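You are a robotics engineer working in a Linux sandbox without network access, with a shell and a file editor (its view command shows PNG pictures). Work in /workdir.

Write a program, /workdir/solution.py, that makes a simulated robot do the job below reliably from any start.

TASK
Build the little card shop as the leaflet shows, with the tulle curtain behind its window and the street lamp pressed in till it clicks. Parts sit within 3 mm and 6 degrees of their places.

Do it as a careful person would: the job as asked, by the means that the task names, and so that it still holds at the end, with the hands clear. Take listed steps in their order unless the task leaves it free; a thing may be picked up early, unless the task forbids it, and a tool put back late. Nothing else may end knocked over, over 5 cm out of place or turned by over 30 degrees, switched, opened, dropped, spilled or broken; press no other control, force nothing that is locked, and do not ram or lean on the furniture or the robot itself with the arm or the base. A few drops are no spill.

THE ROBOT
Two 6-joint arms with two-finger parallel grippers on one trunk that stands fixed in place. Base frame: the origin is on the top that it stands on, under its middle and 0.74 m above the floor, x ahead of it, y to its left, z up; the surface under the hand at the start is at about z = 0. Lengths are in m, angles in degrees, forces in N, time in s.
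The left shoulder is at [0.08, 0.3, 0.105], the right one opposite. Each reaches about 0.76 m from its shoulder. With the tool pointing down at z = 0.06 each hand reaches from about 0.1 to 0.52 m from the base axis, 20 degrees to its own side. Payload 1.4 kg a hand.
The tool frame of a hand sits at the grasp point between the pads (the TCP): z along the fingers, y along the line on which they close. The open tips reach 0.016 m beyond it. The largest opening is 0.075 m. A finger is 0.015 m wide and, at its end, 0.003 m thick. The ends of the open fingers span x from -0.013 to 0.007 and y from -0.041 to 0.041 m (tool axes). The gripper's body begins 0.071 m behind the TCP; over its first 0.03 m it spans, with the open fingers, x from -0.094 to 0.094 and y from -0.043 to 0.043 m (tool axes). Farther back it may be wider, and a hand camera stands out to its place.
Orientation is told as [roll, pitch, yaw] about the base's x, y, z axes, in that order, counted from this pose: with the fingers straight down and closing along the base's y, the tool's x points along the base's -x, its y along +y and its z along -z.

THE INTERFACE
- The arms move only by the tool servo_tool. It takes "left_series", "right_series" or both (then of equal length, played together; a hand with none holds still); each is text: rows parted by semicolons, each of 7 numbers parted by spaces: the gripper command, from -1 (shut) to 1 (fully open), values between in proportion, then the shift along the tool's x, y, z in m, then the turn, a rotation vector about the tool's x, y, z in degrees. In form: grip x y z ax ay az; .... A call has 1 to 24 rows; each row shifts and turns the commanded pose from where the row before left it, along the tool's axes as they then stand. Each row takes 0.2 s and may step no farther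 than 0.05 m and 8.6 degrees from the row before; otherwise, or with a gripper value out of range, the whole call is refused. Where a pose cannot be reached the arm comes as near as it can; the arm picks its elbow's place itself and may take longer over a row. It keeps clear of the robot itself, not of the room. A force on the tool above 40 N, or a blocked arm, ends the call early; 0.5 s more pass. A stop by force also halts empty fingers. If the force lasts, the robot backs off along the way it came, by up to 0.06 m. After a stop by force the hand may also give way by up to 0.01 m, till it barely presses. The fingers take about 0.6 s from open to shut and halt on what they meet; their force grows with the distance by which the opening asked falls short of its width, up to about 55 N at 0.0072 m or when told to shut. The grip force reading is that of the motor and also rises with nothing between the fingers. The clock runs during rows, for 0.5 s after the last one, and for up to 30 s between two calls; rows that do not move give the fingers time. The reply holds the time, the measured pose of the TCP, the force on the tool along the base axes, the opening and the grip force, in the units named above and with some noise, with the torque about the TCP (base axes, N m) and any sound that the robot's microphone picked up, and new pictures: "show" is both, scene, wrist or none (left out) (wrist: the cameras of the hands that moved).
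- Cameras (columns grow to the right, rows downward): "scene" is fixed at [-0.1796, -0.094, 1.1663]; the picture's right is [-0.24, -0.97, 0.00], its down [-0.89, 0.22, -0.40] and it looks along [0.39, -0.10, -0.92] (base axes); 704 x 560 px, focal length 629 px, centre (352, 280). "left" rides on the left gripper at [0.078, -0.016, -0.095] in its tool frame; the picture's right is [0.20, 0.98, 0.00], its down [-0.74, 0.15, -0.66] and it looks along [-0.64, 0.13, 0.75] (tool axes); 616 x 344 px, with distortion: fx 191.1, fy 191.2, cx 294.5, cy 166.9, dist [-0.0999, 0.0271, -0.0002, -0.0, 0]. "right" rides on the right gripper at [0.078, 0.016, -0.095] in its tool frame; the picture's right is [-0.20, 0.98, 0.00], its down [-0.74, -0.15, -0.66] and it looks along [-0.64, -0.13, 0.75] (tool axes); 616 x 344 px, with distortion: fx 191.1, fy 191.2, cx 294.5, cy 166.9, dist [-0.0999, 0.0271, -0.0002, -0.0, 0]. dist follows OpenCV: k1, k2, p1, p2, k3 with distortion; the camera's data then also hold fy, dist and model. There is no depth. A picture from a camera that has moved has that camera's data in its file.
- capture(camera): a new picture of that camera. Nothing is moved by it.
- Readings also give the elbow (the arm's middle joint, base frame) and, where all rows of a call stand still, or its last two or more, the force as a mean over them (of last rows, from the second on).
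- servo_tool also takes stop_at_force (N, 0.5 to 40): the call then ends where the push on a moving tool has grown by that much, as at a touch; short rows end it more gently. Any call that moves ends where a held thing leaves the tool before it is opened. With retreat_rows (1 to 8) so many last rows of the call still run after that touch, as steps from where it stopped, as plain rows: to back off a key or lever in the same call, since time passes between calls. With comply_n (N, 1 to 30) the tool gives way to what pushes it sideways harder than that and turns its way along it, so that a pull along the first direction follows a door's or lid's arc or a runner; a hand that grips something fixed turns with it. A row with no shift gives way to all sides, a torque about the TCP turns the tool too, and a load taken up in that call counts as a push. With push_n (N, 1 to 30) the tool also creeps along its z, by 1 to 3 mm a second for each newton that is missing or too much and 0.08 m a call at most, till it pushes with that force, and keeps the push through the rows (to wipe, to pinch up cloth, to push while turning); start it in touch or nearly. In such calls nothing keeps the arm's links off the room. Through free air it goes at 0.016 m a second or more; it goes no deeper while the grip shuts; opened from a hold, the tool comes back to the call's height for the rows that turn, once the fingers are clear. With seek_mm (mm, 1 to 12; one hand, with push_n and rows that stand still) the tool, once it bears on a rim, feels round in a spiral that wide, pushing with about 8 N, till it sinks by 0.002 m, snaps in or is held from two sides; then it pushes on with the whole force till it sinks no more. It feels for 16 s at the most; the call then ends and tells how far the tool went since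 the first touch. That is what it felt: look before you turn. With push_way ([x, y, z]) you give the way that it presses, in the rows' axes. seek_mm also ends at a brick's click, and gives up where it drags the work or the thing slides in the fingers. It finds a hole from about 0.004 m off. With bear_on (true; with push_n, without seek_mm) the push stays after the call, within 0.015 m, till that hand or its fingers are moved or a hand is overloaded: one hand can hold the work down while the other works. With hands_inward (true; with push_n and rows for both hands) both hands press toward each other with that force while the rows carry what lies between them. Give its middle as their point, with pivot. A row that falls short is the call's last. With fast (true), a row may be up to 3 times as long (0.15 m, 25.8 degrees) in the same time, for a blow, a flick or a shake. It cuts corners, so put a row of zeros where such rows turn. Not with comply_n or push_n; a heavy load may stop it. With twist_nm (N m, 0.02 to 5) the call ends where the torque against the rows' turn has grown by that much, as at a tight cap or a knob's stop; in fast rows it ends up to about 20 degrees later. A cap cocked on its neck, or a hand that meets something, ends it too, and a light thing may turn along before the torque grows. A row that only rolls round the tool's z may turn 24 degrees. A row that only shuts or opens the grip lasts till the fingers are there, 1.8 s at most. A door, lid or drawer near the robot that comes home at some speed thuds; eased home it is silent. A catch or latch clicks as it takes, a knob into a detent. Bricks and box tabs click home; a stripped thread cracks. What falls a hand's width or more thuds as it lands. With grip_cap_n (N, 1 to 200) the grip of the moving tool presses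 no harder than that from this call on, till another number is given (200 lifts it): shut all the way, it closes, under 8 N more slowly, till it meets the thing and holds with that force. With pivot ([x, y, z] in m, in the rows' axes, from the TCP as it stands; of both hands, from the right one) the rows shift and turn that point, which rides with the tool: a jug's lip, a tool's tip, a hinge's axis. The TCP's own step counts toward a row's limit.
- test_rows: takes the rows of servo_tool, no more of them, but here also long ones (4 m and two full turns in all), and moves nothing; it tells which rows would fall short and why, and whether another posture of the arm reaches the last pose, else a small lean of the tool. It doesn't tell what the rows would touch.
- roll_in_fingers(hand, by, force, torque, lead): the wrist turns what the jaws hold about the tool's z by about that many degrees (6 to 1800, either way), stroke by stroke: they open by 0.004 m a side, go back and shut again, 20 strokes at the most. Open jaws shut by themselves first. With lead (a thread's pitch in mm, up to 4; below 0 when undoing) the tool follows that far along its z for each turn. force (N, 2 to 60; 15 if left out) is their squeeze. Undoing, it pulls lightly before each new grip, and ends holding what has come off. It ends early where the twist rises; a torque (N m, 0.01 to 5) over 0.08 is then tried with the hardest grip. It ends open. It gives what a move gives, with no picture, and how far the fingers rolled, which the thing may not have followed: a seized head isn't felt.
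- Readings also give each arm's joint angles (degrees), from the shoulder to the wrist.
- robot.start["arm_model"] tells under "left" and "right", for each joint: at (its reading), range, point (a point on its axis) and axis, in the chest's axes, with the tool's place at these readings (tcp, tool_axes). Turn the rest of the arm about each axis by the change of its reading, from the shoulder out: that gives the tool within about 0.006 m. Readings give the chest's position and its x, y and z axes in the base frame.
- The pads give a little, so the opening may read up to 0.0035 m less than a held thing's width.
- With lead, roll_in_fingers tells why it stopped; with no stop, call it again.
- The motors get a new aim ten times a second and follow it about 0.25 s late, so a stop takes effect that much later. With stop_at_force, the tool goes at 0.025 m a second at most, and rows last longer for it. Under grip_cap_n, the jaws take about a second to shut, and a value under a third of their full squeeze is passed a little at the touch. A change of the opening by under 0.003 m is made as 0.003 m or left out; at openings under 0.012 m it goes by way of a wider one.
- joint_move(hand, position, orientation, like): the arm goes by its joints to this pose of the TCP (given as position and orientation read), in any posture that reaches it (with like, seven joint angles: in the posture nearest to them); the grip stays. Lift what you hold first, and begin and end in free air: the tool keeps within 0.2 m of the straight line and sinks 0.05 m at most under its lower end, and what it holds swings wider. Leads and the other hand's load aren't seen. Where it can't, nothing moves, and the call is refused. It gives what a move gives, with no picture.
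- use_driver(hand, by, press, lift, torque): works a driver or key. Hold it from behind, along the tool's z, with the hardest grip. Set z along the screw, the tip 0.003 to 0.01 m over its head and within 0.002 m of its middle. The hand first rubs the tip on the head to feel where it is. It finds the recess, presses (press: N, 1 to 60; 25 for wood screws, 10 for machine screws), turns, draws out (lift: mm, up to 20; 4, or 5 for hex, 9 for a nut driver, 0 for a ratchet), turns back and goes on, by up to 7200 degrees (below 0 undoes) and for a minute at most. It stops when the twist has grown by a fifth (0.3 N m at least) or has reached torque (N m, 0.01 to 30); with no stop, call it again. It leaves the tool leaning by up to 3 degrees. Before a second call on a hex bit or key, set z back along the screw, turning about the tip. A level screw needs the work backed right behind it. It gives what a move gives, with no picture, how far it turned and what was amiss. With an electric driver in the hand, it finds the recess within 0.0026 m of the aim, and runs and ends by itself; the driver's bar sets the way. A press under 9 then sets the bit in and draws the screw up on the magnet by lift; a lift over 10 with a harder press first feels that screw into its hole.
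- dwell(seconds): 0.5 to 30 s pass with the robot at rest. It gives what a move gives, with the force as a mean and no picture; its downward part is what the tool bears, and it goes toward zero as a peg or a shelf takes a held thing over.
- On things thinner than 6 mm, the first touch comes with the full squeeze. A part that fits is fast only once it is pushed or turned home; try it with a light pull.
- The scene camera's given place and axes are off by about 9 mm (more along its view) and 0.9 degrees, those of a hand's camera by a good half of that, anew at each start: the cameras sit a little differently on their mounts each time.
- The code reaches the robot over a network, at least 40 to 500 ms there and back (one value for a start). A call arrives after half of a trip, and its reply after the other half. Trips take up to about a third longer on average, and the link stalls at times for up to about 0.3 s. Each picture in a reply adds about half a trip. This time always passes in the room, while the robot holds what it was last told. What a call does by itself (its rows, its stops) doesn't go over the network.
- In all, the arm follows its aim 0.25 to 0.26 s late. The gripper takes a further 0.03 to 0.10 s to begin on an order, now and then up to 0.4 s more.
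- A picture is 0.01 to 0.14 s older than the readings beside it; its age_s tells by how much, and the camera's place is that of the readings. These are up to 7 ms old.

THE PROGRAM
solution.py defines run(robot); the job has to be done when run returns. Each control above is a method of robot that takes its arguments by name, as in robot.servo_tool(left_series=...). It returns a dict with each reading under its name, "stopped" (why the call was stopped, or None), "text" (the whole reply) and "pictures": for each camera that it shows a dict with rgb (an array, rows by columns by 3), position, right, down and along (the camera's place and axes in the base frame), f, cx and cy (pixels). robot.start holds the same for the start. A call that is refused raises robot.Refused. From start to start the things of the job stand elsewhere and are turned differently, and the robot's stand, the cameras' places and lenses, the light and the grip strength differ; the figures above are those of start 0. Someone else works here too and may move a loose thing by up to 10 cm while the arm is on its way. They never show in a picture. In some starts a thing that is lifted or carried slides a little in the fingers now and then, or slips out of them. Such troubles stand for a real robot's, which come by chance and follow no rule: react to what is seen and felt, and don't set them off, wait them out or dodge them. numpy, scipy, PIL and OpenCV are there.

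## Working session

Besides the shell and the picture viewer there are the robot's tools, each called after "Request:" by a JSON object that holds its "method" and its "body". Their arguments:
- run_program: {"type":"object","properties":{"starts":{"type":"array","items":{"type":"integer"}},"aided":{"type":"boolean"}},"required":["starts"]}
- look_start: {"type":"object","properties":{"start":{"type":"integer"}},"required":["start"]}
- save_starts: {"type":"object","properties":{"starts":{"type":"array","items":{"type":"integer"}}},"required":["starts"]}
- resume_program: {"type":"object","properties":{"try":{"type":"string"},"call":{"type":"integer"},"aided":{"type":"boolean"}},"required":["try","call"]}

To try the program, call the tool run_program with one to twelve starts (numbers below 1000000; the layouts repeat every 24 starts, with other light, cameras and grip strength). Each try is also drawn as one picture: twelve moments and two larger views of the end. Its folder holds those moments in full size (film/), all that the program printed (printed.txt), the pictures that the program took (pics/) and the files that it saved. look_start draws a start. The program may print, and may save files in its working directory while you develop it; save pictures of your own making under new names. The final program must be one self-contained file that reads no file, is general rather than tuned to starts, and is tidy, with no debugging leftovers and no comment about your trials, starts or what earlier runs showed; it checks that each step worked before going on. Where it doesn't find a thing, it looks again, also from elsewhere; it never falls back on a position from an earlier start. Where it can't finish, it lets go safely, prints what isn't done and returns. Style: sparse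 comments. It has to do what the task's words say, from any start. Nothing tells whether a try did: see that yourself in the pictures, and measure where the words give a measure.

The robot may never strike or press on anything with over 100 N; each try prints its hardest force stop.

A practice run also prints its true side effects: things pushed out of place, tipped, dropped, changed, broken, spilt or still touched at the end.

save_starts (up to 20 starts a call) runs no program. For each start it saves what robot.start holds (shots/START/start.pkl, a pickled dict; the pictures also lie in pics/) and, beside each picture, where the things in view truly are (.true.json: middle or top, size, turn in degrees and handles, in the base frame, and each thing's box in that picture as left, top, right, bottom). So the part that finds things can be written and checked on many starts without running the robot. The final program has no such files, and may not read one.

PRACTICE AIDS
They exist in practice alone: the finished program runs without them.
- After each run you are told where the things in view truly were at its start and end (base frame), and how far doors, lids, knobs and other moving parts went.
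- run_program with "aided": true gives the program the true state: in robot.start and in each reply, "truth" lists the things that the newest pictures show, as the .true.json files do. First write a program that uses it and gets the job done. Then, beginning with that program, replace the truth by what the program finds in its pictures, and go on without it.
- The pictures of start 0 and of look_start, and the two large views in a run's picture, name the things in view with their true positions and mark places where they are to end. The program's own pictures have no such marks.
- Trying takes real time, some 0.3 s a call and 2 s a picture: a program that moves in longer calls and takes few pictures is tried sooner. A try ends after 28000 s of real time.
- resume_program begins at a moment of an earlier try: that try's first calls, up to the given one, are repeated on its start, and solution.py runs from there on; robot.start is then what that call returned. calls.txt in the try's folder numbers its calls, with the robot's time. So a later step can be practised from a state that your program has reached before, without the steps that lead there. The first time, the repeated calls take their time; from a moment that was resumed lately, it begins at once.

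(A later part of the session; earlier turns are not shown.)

```bash
cd /workdir; ls; wc -l src/*.py dev/*.py; cat src/a_geom.py src/b_shape.py src/c_parts.py
```

```text
dev
kin0.py
mk.sh
pics
runs
shots
solution.py
src
start0
t1.py
t2.py
t3.py
t4.py
t5.py
t6.py
t7.py
t8.py
t9.py
v
  161 src/a_geom.py
  101 src/b_shape.py
  117 src/c_parts.py
  159 src/d_view.py
  142 src/e_board.py
   28 src/f_calib.py
  167 src/g_arm.py
   46 src/h_plan.py
  304 src/i_job.py
   62 dev/base0.py
  115 dev/cam0.py
   32 dev/d9.py
   26 dev/e1.py
   52 dev/e2.py
   25 dev/e3.py
   31 dev/e4.py
   47 dev/e5.py
  110 dev/hook.py
   45 dev/lib.py
    5 dev/resume.py
   35 dev/rl.py
   11 dev/sheet.py
   41 dev/x1.py
   62 dev/x2.py
   21 dev/x3.py
   45 dev/x4.py
   11 dev/x5.py
 2001 total
"""Builds the little card shop with the right arm and its hand camera.

Lengths are in mm and angles in degrees; poses are 4x4 matrices.
"""
import functools
import itertools
import math

import cv2
import numpy as np
from scipy.optimize import least_squares
from scipy.spatial import cKDTree
from scipy.spatial.transform import Rotation


# ---------------------------------------------------------------- poses

def shift(x=0., y=0., z=0.):
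    x, y, z = np.broadcast_arrays(x, y, z)
    T = np.tile(np.eye(4), x.shape + (1, 1))
    T[..., :3, 3] = np.stack([x, y, z], -1)
    return T


def turn(axis, angle):
    a = np.radians(angle)
    i, j = {'x': (1, 2), 'y': (2, 0), 'z': (0, 1)}[axis]
    T = np.tile(np.eye(4), np.shape(a) + (1, 1))
    T[..., i, i] = T[..., j, j] = np.cos(a)
    T[..., j, i], T[..., i, j] = np.sin(a), -np.sin(a)
    return T


def frame(v):
    """Pose from a shift and a rotation vector."""
    v = np.asarray(v, float)
    T = shift(v[..., 0], v[..., 1], v[..., 2])
    R = Rotation.from_rotvec(v[..., 3:].reshape(-1, 3), degrees=True).as_matrix()
    T[..., :3, :3] = R.reshape(v.shape[:-1] + (3, 3))
    return T


def vector(T):
    w = Rotation.from_matrix(T[..., :3, :3].reshape(-1, 3, 3)).as_rotvec(degrees=True)
    return np.concatenate([T[..., :3, 3], w.reshape(T.shape[:-2] + (3,))], -1)


def inv(T):
    U = T.copy()
    U[..., :3, :3] = np.swapaxes(T[..., :3, :3], -1, -2)
    U[..., :3, 3] = -(U[..., :3, :3] @ T[..., :3, 3:])[..., 0]
    return U


def apply(T, X):
    """Points (n, 3) under one pose or a stack of poses."""
    return np.asarray(X, float) @ np.swapaxes(T[..., :3, :3], -1, -2) + T[..., None, :3, 3]


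def unit(v):
    return v / (np.linalg.norm(v, axis=-1, keepdims=True) + 1e-12)


def wrap(angle):
    return (angle + 180) % 360 - 180


def yaw_of(T):
    return np.degrees(np.arctan2(T[..., 1, 0], T[..., 0, 0]))


def tilt_of(T):
    return np.degrees(np.arccos(np.clip(T[..., 2, 2], -1, 1)))


def level(T, z):
    return shift(T[0, 3], T[1, 3], z) @ turn('z', yaw_of(T))


def grid(*axes):
    return np.stack(np.meshgrid(*axes, indexing='ij'), -1).reshape(-1, len(axes)).astype(float)


def span(reach, step):
    n = round(reach / step)
    return np.arange(-n, n + 1) * step


# ---------------------------------------------------------------- the arm

DOWN = turn('y', 180)
BASE = np.array([60., -300., 0.])
WRIST_TO_TCP = shift(44, 0, 166.3)
LOWEST = np.array([-148, -88, 2, -88, 2, -118.])
HIGHEST = np.array([173, 118, 175, 88, 178, 118.])
MOUNT = np.array([[-.20277, -.73895, -.64252, 76.71], [.97923, -.15286, -.13323, 16.4],
                  [.00023, -.65619, .7546, -93.86], [0, 0, 0, 1]])
MOUNT = frame(vector(MOUNT))


class Kinematics:
    """The arm as its motors read it or, given a calibration, as it truly stands.

    A calibration holds six joint offsets, the camera's shift and turn on its mount,
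    and the height and lean of the arm's stand.
    """

    def __init__(self, calibration=None):
        self.values = x = np.zeros(15) if calibration is None else calibration
        self.give = 0 if calibration is None else np.array([0, .35, 0, -.48, -.35, 0])
        self.mount = MOUNT @ frame(x[6:12])
        self.stand = shift(*BASE) @ shift(230) @ frame([0, 0, *x[12:], 0]) @ shift(-230)

    def error(self, q):
        lean = q - 90 * np.eye(6)[4]
        lean[..., 3] = q[..., 1:4].sum(-1) - 180
        return self.values[:6] + self.give * np.sin(np.radians(lean))

    def links(self, q):
        """Frames of the shoulder, elbow, forearm end and TCP."""
        q = np.asarray(q, float)
        q = np.moveaxis(q + self.error(q), -1, 0)
        shoulder = self.stand @ turn('z', q[0]) @ shift(20, 0, 105) @ turn('y', q[1])
        elbow = shoulder @ shift(0, 0, 264) @ turn('y', q[2] - 90)
        forearm = elbow @ shift(245, 0, 60) @ turn('y', q[3] - 90)
        wrist = forearm @ shift(0, 0, -74) @ turn('x', 90 - q[4]) @ turn('z', -q[5]) @ DOWN
        return shoulder, elbow, forearm, wrist @ WRIST_TO_TCP

    def pose(self, q):
        return self.links(q)[-1]

    def joints(self, T):
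        """Motor angles for poses of the TCP, NaN where out of reach."""
        W = inv(self.stand) @ T @ inv(WRIST_TO_TCP)
        x, y, z = np.moveaxis(W[..., :3, 3], -1, 0)
        swing = np.degrees(np.arctan2(y, x))
        M = turn('z', -swing) @ W @ DOWN
        pitch = np.arctan2(M[..., 0, 2], M[..., 2, 2])
        out, up = np.hypot(x, y) - 20 + 74 * np.sin(pitch), z - 105 + 74 * np.cos(pitch)
        a, b = 264, math.hypot(245, 60)
        cos = (out ** 2 + up ** 2 - a * a - b * b) / (2 * a * b)
        bend = np.arccos(np.where(np.abs(cos) <= 1, cos, np.nan))
        q2 = np.degrees(np.arctan2(out, up) - np.arctan2(b * np.sin(bend), a + b * np.cos(bend)))
        q3 = np.degrees(bend + math.atan2(60, 245))
        q = np.stack([swing, q2, q3, np.degrees(pitch) + 180 - q2 - q3,
                      90 + np.degrees(np.arcsin(np.clip(M[..., 1, 2], -1, 1))),
                      -np.degrees(np.arctan2(M[..., 1, 0], M[..., 1, 1]))], -1)
        return q - self.error(q - self.values[:6])

    def room(self, q):
        """Degrees left to the nearest joint limit."""
        low = LOWEST + np.maximum(-self.values[:6] - 2, 0)
        high = HIGHEST - np.maximum(self.values[:6] - 2, 0)
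        return np.nan_to_num(np.minimum(q - low, high - q).min(-1), nan=-99)

    def jacobian(self, q, point):
        """Motion, in its own axes, of a frame fixed to the tool, per degree of each joint."""
        return vector(inv(self.pose(q) @ point) @ self.pose(q + .01 * np.eye(6)) @ point).T / .01


MOTORS = Kinematics()


# ---------------------------------------------------------------- shapes

def box(x0, x1, y0, y1, z0, z1):
    return np.array([oblong(x0, x1, y0, y1, z) for z in (z0, z1)])


def oblong(x0, x1, y0, y1, z):
    return np.array([(x0, y0, z), (x1, y0, z), (x1, y1, z), (x0, y1, z)], float)


def circle(r, z, x=0., y=0., sides=24):
    a = np.arange(sides) * 2 * np.pi / sides
    return np.stack([x + r * np.cos(a), y + r * np.sin(a), z + 0 * a], -1)


def lathe(*profile):
    return np.array([circle(r, z) for r, z in profile])


def upright(outline, y):
    return np.array([(x, y, z) for x, z in outline], float)


def panel(outline, thickness=3.):
    return np.array([upright(outline, y) for y in (thickness / 2, -thickness / 2)])


class Shape:
    """Solids lofted through convex rings, and marks (closed outlines) on their faces."""

    def __init__(self, lofts, marks=(), step=1.5):
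        edges, self.pieces = [], []
        for rings in lofts:
            beside = np.roll(rings, -1, 1)
            sides = unit(np.cross(beside[1:] - rings[:-1], rings[1:] - beside[:-1]))
            axis = unit(np.cross(rings[0] - rings[0].mean(0), beside[0] - rings[0]).sum(0))
            cap = np.tile(axis, (1, rings.shape[1], 1))
            faces = np.concatenate([-cap, sides, cap])
            edges.append(np.concatenate([rings, beside, faces[:-1], faces[1:]], -1))
            edges.append(np.concatenate([rings[:-1], rings[1:], np.roll(sides, 1, 1), sides], -1))
            for low, high, n in zip(rings, rings[1:], sides):
                if (high[0] - low[0]) @ axis > .01:
                    n, corners = np.vstack([n, -axis, axis]), np.vstack([low, high])
                    middle = corners.mean(0)
                    self.pieces.append((n, (corners @ n.T).max(0), middle,
                                        np.linalg.norm(corners - middle, axis=1).max()))
        for outline, normal in marks:
            n = np.tile(normal, (len(outline), 1))
            edges.append(np.hstack([outline, np.roll(outline, -1, 0), n, n]))
        marked = sum(len(outline) for outline, _ in marks)
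        a, b, n1, n2 = np.split(np.vstack([e.reshape(-1, 12) for e in edges]), 4, 1)
        sharp = ((n1 * n2).sum(1) < .8) | (np.arange(len(a)) >= len(a) - marked)
        length = np.linalg.norm(b - a, axis=1)
        count = np.ceil(length / step).astype(int)
        k = np.repeat(np.arange(len(a)), count)
        t = np.concatenate([(np.arange(c) + .5) / max(c, 1) for c in count])
        self.points = a[k] + (b - a)[k] * t[:, None]
        self.along = (b - a)[k] / count[k, None]
        self.normals, self.sharp = np.stack([n1[k], n2[k]]), sharp[k]
        self.corners = np.vstack([rings.reshape(-1, 3) for rings in lofts])
        self.low, self.high = self.corners.min(0), self.corners.max(0)
        solid = np.vstack([self.corners, self.points[k < len(a) - marked]])
        self.hull = solid[np.unique(np.round(solid / 4), axis=0, return_index=True)[1]]

    def hides(self, eye, X, grow):
        """Which of the sight lines from the eye to X pass through the shape."""
        ray = X - eye
        length = np.linalg.norm(ray, axis=1)
        ray, hidden = ray / length[:, None], np.zeros(len(X), bool)
        for n, d, middle, radius in self.pieces:
            ahead = np.clip(ray @ (middle - eye), 0, length)
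            k = np.flatnonzero(np.linalg.norm(eye + ray * ahead[:, None] - middle, axis=1)
                               < radius + 2 * abs(grow))
            rate = ray[k] @ n.T + 1e-12
            t = (d + grow - n @ eye) / rate
            enter = np.where(rate < 0, t, 0).max(1)
            hidden[k] |= enter < np.minimum(np.where(rate > 0, t, 1e9).min(1), length[k])
        return hidden

    def distance(self, X, limit=30.):
        out = np.full(X.shape[:-1], limit)
        near = ((X > self.low - limit) & (X < self.high + limit)).all(-1)
        if near.any():
            X = X[near].T
            out[near] = np.min([(n @ X - d[:, None]).max(0) for n, d, _, _ in self.pieces], 0)
        return np.minimum(out, limit)


def separation(shape, poses, obstacles):
    """Least distance between a shape at each of the poses and the (shape, pose) obstacles."""
    out = np.full(len(poses), 30.)
    for other, T in obstacles:
        local = inv(T) @ poses
        corners = apply(local, shape.corners)
        k = ((corners.max(1) > other.low - 30) & (corners.min(1) < other.high + 30)).all(1)
        if k.any():
            out[k] = np.min([out[k], other.distance(apply(local[k], shape.hull)).min(1),
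                             shape.distance(apply(inv(local[k]), other.hull)).min(1)], 0)
    return out


# ---------------------------------------------------------------- the kit

FLOOR, POST_TOP, RAIL_TOP, RACK_FLOOR, RIDGE = 16., 101., 18., 6., 46.
UP = (0, 0, 1)
POSTS = list(itertools.product((-72, 72), (-22, 62)))
SOCKETS = [oblong(-53.5, -14.5, 23.5, 44.5, FLOOR), oblong(-7.5, 59.5, -10, -6, FLOOR),
           oblong(-58.5, -17.5, -41, -37, FLOOR), circle(11.5, FLOOR, 26, 14),
           circle(10.5, FLOOR, 6, -58), circle(10.5, FLOOR, 46, -58), circle(9.5, FLOOR, -80, -60)]


def rectangle(x0, x1, z0, z1):
    return [(x0, z0), (x1, z0), (x1, z1), (x0, z1)]


def arch(radius, centre, x=0.):
    a = np.linspace(0, np.pi, 13)
    return [(x - radius, 0), (x + radius, 0), *zip(x + radius * np.cos(a), centre + radius * np.sin(a))]


def card(width, height, *openings):
    return Shape([panel(rectangle(-width / 2, width / 2, 0, height))],
                 [(upright(m, side * 1.5), (0, side, 0)) for m in openings for side in (1, -1)], step=2)


PLINTH = Shape([box(-100, 100, -80, 80, 0, FLOOR)]
               + [box(x - 7, x + 7, y - 7, y + 7, FLOOR, POST_TOP) for x, y in POSTS],
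               [(outline, UP) for outline in SOCKETS], step=3)
RACK = Shape([box(-88, 88, -130, 130, 0, RACK_FLOOR)]
             + [box(-80, 80, y - 8, y + 8, RACK_FLOOR, RAIL_TOP) for y in span(112, 56)], step=4)
REAR_WALL, SIDE_WALL, SIGN = card(137, 84), card(77, 84), card(56, 36)
FRONT_WALL = card(137, 84, arch(16, 45, -38), rectangle(-4, 56, 14, 68))
CURTAIN = card(66, 78, rectangle(-28, 28, 14, 69))
GATE = Shape([panel(arch(20, 48))])
COUNTER = Shape([box(-19, 19, -10, 10, 0, 34)])
CHIMNEY = Shape([box(-9, 9, -9, 9, 0, 34)])
DRESS_FORM = Shape([lathe((11, 0), (11, 7), (2.5, 10), (2.5, 19.5), (13, 19.5), (11.3, 30), (7.2, 42),
                          (9.7, 54), (9.5, 60.6), (2.5, 64), (2.5, 70))])
LAMP = Shape([lathe((9, 0), (9, 12), (3.8, 17), (3.8, 55), (6.2, 55), (7.6, 68), (8.6, 68), (.3, 76))])
POT = Shape([lathe((10, 0), (10, 21), (11.5, 21), (11.5, 24), (8, 24), (8, 29), (3, 32))])
ROOF = Shape([np.array([oblong(-85, 85, -55, 55, 0), oblong(-85, 85, -55, 55, 6),
                        oblong(-56, 56, -18, 18, 30)]), box(-52, 52, -15, 15, 30, RIDGE)],
             [(oblong(-44.5, 12.5, -2, 2, RIDGE), UP), (oblong(25.5, 44.5, -9.5, 9.5, RIDGE), UP)], step=2)

# What the hand keeps out of: the leaflets, the scene camera's pole and the arm's own foot.
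ROOM = Shape([np.array([oblong(480, 700, -1000, 500, 0), oblong(640, 700, -1000, 500, 280)]),
              box(-60, 55, -55, 55, 0, 500)], step=20)
ARM_FOOT = Shape([lathe((50, 0), (50, 150)) + BASE, box(-40, 40, -102, 102, 0, 8) + BASE], step=8)
CAMERA = Shape([box(-10, 100, -5, 38, -140, -85)], step=8)


@functools.cache
def hand_shape(gap):
    """The fingers at an opening and the gripper's body, in the tool's frame."""
    sections = [(-70, -92, 23), (-60, -84, 23), (-48, -68, 23), (-25, -41, 12.5), (-11, -26, 7.5), (15, -7, 3)]
    fingers = [np.array([oblong(back, 6, *sorted([side * gap / 2, side * (gap / 2 + thick)]), z)
                         for z, back, thick in sections]) for side in (1, -1)]
    return Shape(fingers + [box(-96, 6, -44, 44, -101, -69), box(-80, -10, -35, 35, -200, -101)], step=3)


class Thing:
    """Something that rests on the table, on another thing or in the hand."""

    def __init__(self, name, shape):
        self.name, self.shape = name, shape
        self.base = self.local = None

    @property
    def pose(self):
        return self.local if self.base is None else self.base.pose @ self.local

    def put(self, pose, base=None):
        self.base, self.local = base, pose if base is None else inv(base.pose) @ pose


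class Part(Thing):
    """A piece of the kit.

    mouth: where it enters its host; depth: how far it goes in; turns: in how many ways it fits;
    holds: the (x, z) at which it may be gripped, best first; slot: where the rack keeps it.
    """

    def __init__(self, name, shape, host, mouth, depth, turns, holds, yaw=0, slot=None, force=200):
        super().__init__(name, shape)
        self.host, self.depth, self.turns, self.holds = host, depth, turns, np.array(holds)
        self.seat = shift(*mouth) @ shift(z=-depth) @ turn('z', yaw)
        self.slot = slot and shift(*slot, RACK_FLOOR)
        self.force, self.round, self.entry = force, turns > 4, 4.5

    @property
    def goal(self):
        return self.host.pose @ self.seat


def kit(plinth):
    """The parts in the leaflet's order."""
    roof = Part('roof', ROOF, plinth, (0, 20, POST_TOP), 4, 1, grid([0, 15, -15], [47]))
    side = grid([0, 10, -10], [70, 77])
    return [
        Part('counter', COUNTER, plinth, (-34, 34, FLOOR), 8, 2, [(0, 31), (0, 36), (7, 31), (7, 36)]),
        Part('dress form', DRESS_FORM, plinth, (26, 14, FLOOR), 8, 24, [(0, 54)]),
        Part('curtain', CURTAIN, plinth, (26, -8, FLOOR), 8, 2, grid([18, -18], [77]), slot=(40, -112)),
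        Part('rear wall', REAR_WALL, plinth, (0, 62, POST_TOP), 85, 2, grid([0, 20, -20], [66, 76, 56]),
             slot=(0, 112)),
        Part('left wall', SIDE_WALL, plinth, (-72, 20, POST_TOP), 85, 2, side, 90, slot=(-40, 0)),
        Part('right wall', SIDE_WALL, plinth, (72, 20, POST_TOP), 85, 2, side, 90, slot=(40, -56)),
        Part('gate', GATE, plinth, (-38, -39, FLOOR), 8, 2, [(0, 60)], slot=(-50, -112)),
        Part('front wall', FRONT_WALL, plinth, (0, -22, POST_TOP), 85, 1,
             [(-17, 76), (0, 80), (-17, 67), (-17, 58), (-32, 76), (20, 80)], slot=(0, 56)),
        Part('left pot', POT, plinth, (6, -58, FLOOR), 8, 24, [(0, 27)]),
        Part('right pot', POT, plinth, (46, -58, FLOOR), 8, 24, [(0, 27)]),
        Part('lamp', LAMP, plinth, (-80, -60, FLOOR), 10, 24, [(0, 63)]),
        roof,
        Part('chimney', CHIMNEY, roof, (35, 0, RIDGE), 8, 4, grid([0], [28, 33])),
        Part('sign', SIGN, roof, (-16, 0, RIDGE), 8, 2, grid([0, 10, -10], [31, 34]), slot=(-45, -56)),
    ]
```

```bash
cd /workdir; cat src/d_view.py src/e_board.py src/f_calib.py
```

```text
# ---------------------------------------------------------------- pictures

def sample(image, uv):
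    flat = uv.reshape(-1, 2).astype(np.float32)
    rows = np.pad(flat, ((0, 1024 - len(flat) % 1024), (0, 0))).reshape(-1, 1024, 2)
    out = cv2.remap(image, rows, None, cv2.INTER_LINEAR, borderMode=cv2.BORDER_REPLICATE)
    return out.reshape((-1,) + image.shape[2:])[:len(flat)].reshape(uv.shape[:-1] + image.shape[2:])


class View:
    """One picture of the hand camera."""

    def __init__(self, picture, gap, model):
        self.rgb = picture['rgb'].astype(np.float32)
        self.grey = self.rgb.mean(2)
        self.light = (self.rgb / 255) ** 2.2
        self.focal = np.array([picture['f'], picture.get('fy', picture['f'])])
        self.centre = np.array([picture['cx'], picture['cy']])
        self.dist = np.asarray(picture.get('dist', np.zeros(5)))
        told = shift(*np.asarray(picture['position']) * 1000)
        told[:3, :3] = np.transpose([picture['right'], picture['down'], picture['along']])
        self.q = MOTORS.joints(frame(vector(told)) @ inv(MOUNT))
        self.gap, self.board, self.fields = gap, None, {}
        self.place(model)

    def place(self, model):
        self.hand = model.pose(self.q)
        self.camera = self.hand @ model.mount
        self.fingers = hand_shape(round(self.gap)), self.hand

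    def warp(self, xy):
        k1, k2, p1, p2, k3 = self.dist
        x, y = xy[..., 0], xy[..., 1]
        r = np.minimum(x * x + y * y, 6)
        gain = 1 + r * (k1 + r * (k2 + r * k3))
        return np.stack([x * gain + 2 * p1 * x * y + p2 * (r + 2 * x * x),
                         y * gain + 2 * p2 * x * y + p1 * (r + 2 * y * y)], -1)

    def pixel(self, X):
        """Pixels of points in the camera's frame."""
        xy = np.clip(X[..., :2] / np.maximum(X[..., 2:], 1e-3), -9, 9)
        return np.where(X[..., 2:] > 5, self.warp(xy) * self.focal + self.centre, -99)

    def ray(self, uv):
        xy = seen = (uv - self.centre) / self.focal
        for _ in range(15):
            xy = xy + .8 * (seen - self.warp(xy))
        return np.concatenate([xy, np.ones_like(xy[..., :1])], -1)

    def inside(self, uv, border=3):
        return ((uv > border) & (uv < np.array(self.grey.shape[::-1]) - 1 - border)).all(-1)

    def on_plane(self, uv, z):
        d = self.ray(uv) @ self.camera[:3, :3].T
        return self.camera[:3, 3] + d * (z - self.camera[2, 3]) / np.minimum(d[..., 2:], -1e-3)

    def hidden(self, X, screens, grow=1.):
        """Which of the world points X lie behind one of the (shape, pose) screens."""
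        out = np.zeros(len(X), bool)
        for shape, T in screens:
            local = apply(inv(T), np.vstack([self.camera[:3, 3], X]))
            out |= shape.hides(local[0], local[1:], grow)
        return out

    def outline(self, shape, T, screens=()):
        """Points on the edges of a shape that can be seen from here, and their directions."""
        eye = (inv(T) @ self.camera)[:3, 3]
        front = ((eye - shape.points) * shape.normals).sum(-1) > 0
        k = np.flatnonzero((front[0] != front[1]) | (front[0] & shape.sharp))
        k = k[self.inside(self.pixel(apply(inv(self.camera) @ T, shape.points[k])))]
        k = k[~shape.hides(eye, shape.points[k], -.1)]
        k = k[~self.hidden(apply(T, shape.points[k]), screens)]
        return shape.points[k], shape.along[k]

    def project_edges(self, T, points, along):
        """Pixel, normal and length in the picture of each piece of edge."""
        T = inv(self.camera) @ T
        uv = self.pixel(apply(T, points))
        way = self.pixel(apply(T, points + along)) - uv
        return uv, unit(way[..., ::-1] * [1, -1]), np.linalg.norm(way, axis=-1)

    def edge_field(self, blur):
        """Each pixel's edge as a vector at twice its angle, of length 1 on a clear edge's crest."""
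        if blur not in self.fields:
            gy, gx = np.gradient(cv2.GaussianBlur(self.light ** .4, (0, 0), blur), axis=(0, 1))
            crest = cv2.dilate((gx * gx + gy * gy).sum(2), np.ones((2 * round(2 * blur) + 1,) * 2))
            field = np.dstack([(gx * gx - gy * gy).sum(2), 2 * (gx * gy).sum(2)])
            self.fields[blur] = field / (crest + (.025 / blur) ** 2)[..., None]
        return self.fields[blur]

    def find_edges(self, uv, normal, reach):
        """Offset along each normal of the likeliest edge, and its contrast from 0 to 1."""
        steps = np.arange(-reach - 1.5, reach + 1.6, .5)
        line = uv[:, None] + normal[:, None] * steps[:, None]
        side = normal[:, None, ::-1] * [.7, -.7]
        light = sum(sample(self.light, line + k * side) for k in (-1, 0, 1)) / 3
        light = (light[:, :-2] + 2 * light[:, 1:-1] + light[:, 2:]) / 4
        scale = (light.mean(1, keepdims=True) + .01) ** .6
        slope = np.linalg.norm((light[:, 2:] - light[:, :-2]) / scale, axis=2)
        a, b, c, at = slope[:, :-2], slope[:, 1:-1], slope[:, 2:], steps[3:-3]
        contrast = np.where((b >= a) & (b > c), b * b / (b * b + .12 ** 2), 0)
        best = (contrast * np.exp(-(at / reach) ** 2)).argmax(1)
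        a, b, c, contrast = (x[np.arange(len(uv)), best] for x in (a, b, c, contrast))
        return at[best] + .25 * np.clip((c - a) / (2 * b - a - c + 1e-9), -1, 1), contrast


def score_poses(shape, T, poses, sights, blur=.7):
    """How well a shape's outline, as it shows at T, lies on edges at each of the poses near T."""
    score, total = np.zeros(len(poses)), 5.
    for view, carrier, screens in sights:
        points, along = view.outline(shape, carrier @ T, screens)
        k = slice(None, None, len(points) // 150 + 1)
        uv, normal, length = view.project_edges(carrier @ poses, points[k], along[k] * k.step)
        (a, b), (x, y) = np.moveaxis(sample(view.edge_field(blur), uv), -1, 0), np.moveaxis(normal, -1, 0)
        length = np.median(length, 0)
        score += (a * (x * x - y * y) + 2 * b * x * y).clip(-.2) @ length
        total += length.sum()
    return score / total


def align(shape, T, sights, prior, spread, reaches=(4, 2.5, 1.5), about=np.eye(4)):
    """Fits a shape's pose to edges in pictures.

    Each sight is (view, carrier, screens), with the shape at carrier @ T. The fit is drawn
    toward the pose prior by the spread of the six coordinates of the shape's frame about.
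    Gives the pose and the share of the outline that lies on an edge.
    """
    nudges, support = frame(.05 * np.eye(6)), 0.
    for reach in reaches:
        rows = []
        for view, carrier, screens in sights:
            points, along = view.outline(shape, carrier @ T, screens)
            if len(points):
                uv, normal, length = view.project_edges(carrier @ T, points, along)
                moved = view.pixel(apply(inv(view.camera) @ carrier @ T @ nudges, points))
                rows.append(np.c_[((moved - uv) * normal).sum(-1).T / .05,
                                  np.transpose(view.find_edges(uv, normal, reach)), length])
        if not rows:
            return T, 0.
        rows = np.vstack(rows)
        J, (offset, contrast, length) = rows[:, :6], rows[:, 6:].T
        off = vector(inv(prior @ about) @ T @ about)
        P = (vector(inv(prior @ about) @ T @ nudges @ about) - off).T / .05 / np.reshape(spread, (6, 1))
        step = np.zeros(6)
        for scale in np.array([1, .6, .4, .3, .3]) * reach:
            weight = contrast * length / (1 + ((offset - J @ step) / scale) ** 2) ** 2
            step = np.linalg.solve(J.T * weight @ J + P.T @ P, J.T * weight @ offset - P.T @ (off / spread))
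        T = T @ frame(step)
        support = (contrast * (np.abs(offset - J @ step) < .7)) @ length / (length.sum() + 5)
    return T, support


def fit(shape, T, sights, ranges, spread, blur=.7, about=np.eye(4)):
    """Tries all offsets from T that the six ranges make in the frame about, and aligns the best."""
    poses = T @ about @ frame(grid(*ranges)) @ inv(about)
    best = poses[score_poses(shape, T, poses, sights, blur).argmax()]
    return align(shape, best, sights, T, spread, (2 + 1.5 * blur, 2, 1.5), about)


# ---------------------------------------------------------------- the plinth's chequered floor

def centre_corners(image, uv, arms):
    """Moves pixels to where the image is point-symmetric; also tells which came to be so."""
    maps = np.dstack([image, *np.gradient(image)[::-1]])
    for _ in range(5):
        a, b = sample(maps, uv[:, None] + arms), sample(maps, uv[:, None] - arms)
        odd, J = (a - b)[..., :1], (a - b)[..., 1:]
        Jt = np.swapaxes(J, 1, 2)
        uv = uv - np.clip(np.linalg.solve(Jt @ J + 1e-6 * np.eye(2), Jt @ odd)[..., 0], -1, 1)
    return uv, (a + b)[..., 0], odd[..., 0].std(1) < .25 * (a + b)[..., 0].std(1)


def chequer_corners(view):
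    smooth = cv2.GaussianBlur(np.log(view.grey + 20), (0, 0), 1.2)
    gy, gx = np.gradient(smooth)
    gxy, gxx = np.gradient(gx)
    saddle = gxy * gxy - gxx * np.gradient(gy, axis=0)
    peak = (saddle == cv2.dilate(saddle, np.ones((5, 5)))) & (saddle > 2e-4)
    uv = np.argwhere(peak)[:, ::-1].astype(float)
    uv, _, ok = centre_corners(smooth, uv[view.inside(uv, 4)], circle(2.6, 0, sides=16)[:8, :2])
    return np.delete(uv[ok], cKDTree(uv[ok]).query_pairs(2, output_type='ndarray')[:, 1], 0)


def tile_corners(view, T):
    """The floor's corners that show clearly near where the pose T puts them."""
    points = grid(span(90, 10), np.arange(-10, 71, 10), [FLOOR])
    arms = grid(span(3.5, 1.4) + .7, [.7, 2.1, 3.5], [0])
    arms = arms[np.abs(arms[:, 0]) < 4]
    near = [view.pixel(apply(T, (points[:, None] + k * arms).reshape(-1, 3))) for k in (1, -1)]
    uv, values, ok = centre_corners(view.grey, view.pixel(apply(T, points)),
                                    (near[0] - near[1]).reshape(len(points), -1, 2) / 2)
    pattern = unit(np.tanh(arms[:, 0] / 1.5) * np.tanh(arms[:, 1] / 1.5))
    match = unit(values - values.mean(1, keepdims=True)) @ pattern
    ok &= (match * (-1) ** (points[:, :2].sum(1) / 10) < -.8) & (values.std(1) > 8)
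    ok &= view.inside(uv, 5)
    return uv[ok], points[ok]


def grow_lattice(view, uv):
    """The largest 10 mm lattice among the corners: its pixels, points and pose in the camera."""
    P = view.on_plane(uv, FLOOR)[:, :2] @ [1, 1j]
    near = np.abs(P - complex(*view.camera[:2, 3])) < 400
    uv, P = uv[near], P[near]
    if len(P) < 12:
        return None
    flat = np.c_[P.real, P.imag]
    arms = (P[cKDTree(flat).query(flat, 5)[1][:, 1:]] - P[:, None]) / 10
    square = (np.abs((arms ** 4).mean(1)) / (np.abs(arms) ** 4).mean(1) - np.abs(arms.mean(1))
              - np.abs(np.log(np.abs(arms))).mean(1))
    rays, best = view.ray(uv)[:, :2], (11, None)
    for seed in np.argsort(-square)[:5]:
        cell = 10 * np.abs(arms[seed]).mean() * np.exp(1j * np.angle((arms[seed] ** 4).mean()) / 4)
        ij = np.c_[((P - P[seed]) / cell).real, ((P - P[seed]) / cell).imag]
        for radius in (1.6, 2.5, 3.5, 5, 7, 10, 20):
            index = np.round(ij)
            ok = (np.abs(ij - index).max(1) < .25) & (np.hypot(*index.T) < radius)
            H = cv2.findHomography(rays[ok], index[ok], cv2.RANSAC, .2)[0] if ok.sum() > 5 else None
            if H is None:
                break
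            ij = cv2.perspectiveTransform(rays[None], H)[0]
        else:
            ok &= np.abs(ij - index).max(1) < .12
            if ok.sum() > best[0]:
                T = shift(*flat[seed]) @ turn('z', np.angle(cell, deg=True))
                best = ok.sum(), (uv[ok], np.c_[index[ok] * 10, np.full(ok.sum(), FLOOR)],
                                  inv(view.camera) @ T)
    return best[1]


def floor_kind(x, y):
    """0 dark tile, 1 white tile, 2 paving, 3 socket, 4 beside the plinth."""
    kind = np.where(y > -20, (x // 10 + y // 10) % 2, 2)
    for outline in SOCKETS:
        (x0, y0, _), (x1, y1, _) = outline.min(0), outline.max(0)
        kind[(x > x0) & (x < x1) & (y > y0) & (y < y1)] = 3
    return np.where((np.abs(x) > 100) | (np.abs(y) > 80), 4, kind)


def rank_placements(view, T, points, screens):
    """Scores for the ways in which the plinth can lie on the lattice T, and their poses."""
    cells = grid(np.arange(-235, 240, 10), np.arange(-235, 240, 10), [FLOOR])
    uv = view.pixel(apply(T, cells))
    seen = view.inside(uv, 1) & ~view.hidden(apply(view.camera @ T, cells), screens)
    colour = np.log(sample(cv2.GaussianBlur(view.rgb, (0, 0), .8), uv) + 3).reshape(48, 48, 3)
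    i, j = (points[:, :2] // 10 + 24).astype(int).T
    around = np.stack([colour[i - a, j - b] for a in (0, 1) for b in (0, 1)], 1)
    dark, white = np.median(np.sort(around, 1)[:, 1:3], 0)
    shade = (colour - white).mean(2) / (dark - white).mean()
    warmth = (colour - white) @ [1, 0, -1]
    kinds = [(1, .25, -.1, .12), (.05, .22, 0, .06), (.2, .22, -.06, .06), (1.5, .4, 0, .2),
             (.3, .3, .25, .1)]
    fit = np.log([np.exp(-((shade - a) / b) ** 2 / 2 - ((warmth - c) / d) ** 2 / 2) / (b * d) + 1.5
                  for a, b, c, d in kinds]) * seen.reshape(48, 48)
    fit -= fit.max(0) / 2
    for a, b in itertools.product((0, 1), repeat=2):
        fit[2:, i - a, j - b] -= 1
    kind = floor_kind(*grid(np.arange(-115, 120, 10), np.arange(-95, 100, 10)).T).reshape(24, 20)
    scores, poses = [], []
    for quarter in range(4):
        plan = np.rot90(kind, quarter)
        score = sum(cv2.matchTemplate(np.float32(f), np.float32(plan == k), cv2.TM_CCORR)
                    for k, f in enumerate(fit))
        xy = (grid(*map(range, score.shape)) + np.array(plan.shape) / 2 - 24) * 10
        scores.append(score.ravel())
        poses.append(shift(*xy.T) @ turn('z', 90 * quarter))
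    return np.concatenate(scores), np.concatenate(poses)


def read_floor(view, screens, expected=None):
    """The plinth's pose in the camera's frame and its covariance, or None."""
    lattice = grow_lattice(view, chequer_corners(view))
    if lattice is None:
        return None
    uv, points, T = lattice

    def solve():
        return least_squares(lambda v: (view.pixel(apply(T @ frame(v), points)) - uv).ravel(),
                             np.zeros(6), loss='cauchy', f_scale=.3)
    for _ in range(2):
        T = T @ frame(solve().x)
    scores, poses = rank_placements(view, T, points, screens)
    if expected is not None:
        off = vector(inv(expected) @ view.camera @ T @ poses)
        scores[(np.hypot(off[:, 0], off[:, 1]) < 5) & (np.abs(off[:, 5]) < 6)] += 45
    second, first = np.argsort(scores)[-2:]
    view.dbg = len(uv), scores[first], scores[first] - scores[second]
    if scores[first] - scores[second] < 25:
        return None
    T = T @ poses[first]
    for _ in range(2):
        uv, points = tile_corners(view, T)
        if len(uv) < 10:
            return None
        fit = solve()
        T = T @ frame(fit.x)
    view.dbg += len(uv), np.median(np.abs(fit.fun)) * 100
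    if np.median(np.abs(fit.fun)) > .3:
        return None
    return T, np.linalg.inv(fit.jac.T @ fit.jac + 1e-6 * np.eye(6)) * .2 ** 2


# ---------------------------------------------------------------- calibration

JOINT_PLAY = np.array([.12, .04, .04, .04, .05, .06])
USUAL = np.r_[np.zeros(14), -.9]
SPREAD = np.array([.01, 1, 1, 2.5, 2.5, 2.5, 3, 3, 10, .5, .5, .5, 1, .3, .5])


def floor_covariance(view, model):
    """How far the plinth as seen may lie from where the joint readings put it."""
    J = model.jacobian(view.q, model.mount @ view.board[0]) * JOINT_PLAY
    return view.board[1] + J @ J.T + np.diag([.2, .2, .2, .03, .03, .03]) ** 2


def calibrate(model, views):
    """Fits the arm to pictures of the plinth at rest; also gives each picture's misfit."""
    q, seen = np.array([v.q for v in views]), np.array([v.board[0] for v in views])
    white = np.linalg.inv(np.linalg.cholesky([floor_covariance(v, model) for v in views]))
    start = level(model.pose(q[-1]) @ model.mount @ seen[-1], 0)

    def misfit(x):
        arm = Kinematics(x[:15])
        plinth = start @ shift(*x[15:17]) @ turn('z', x[17])
        return (white @ vector(inv(arm.pose(q) @ arm.mount @ seen) @ plinth)[..., None]).ravel()
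    x = least_squares(lambda x: np.r_[misfit(x), (x[:15] - USUAL) / SPREAD],
                      np.r_[model.values, 0, 0, 0], loss='soft_l1', f_scale=2).x
    return Kinematics(x[:15]), np.sqrt((misfit(x).reshape(-1, 6) ** 2).mean(1))
```

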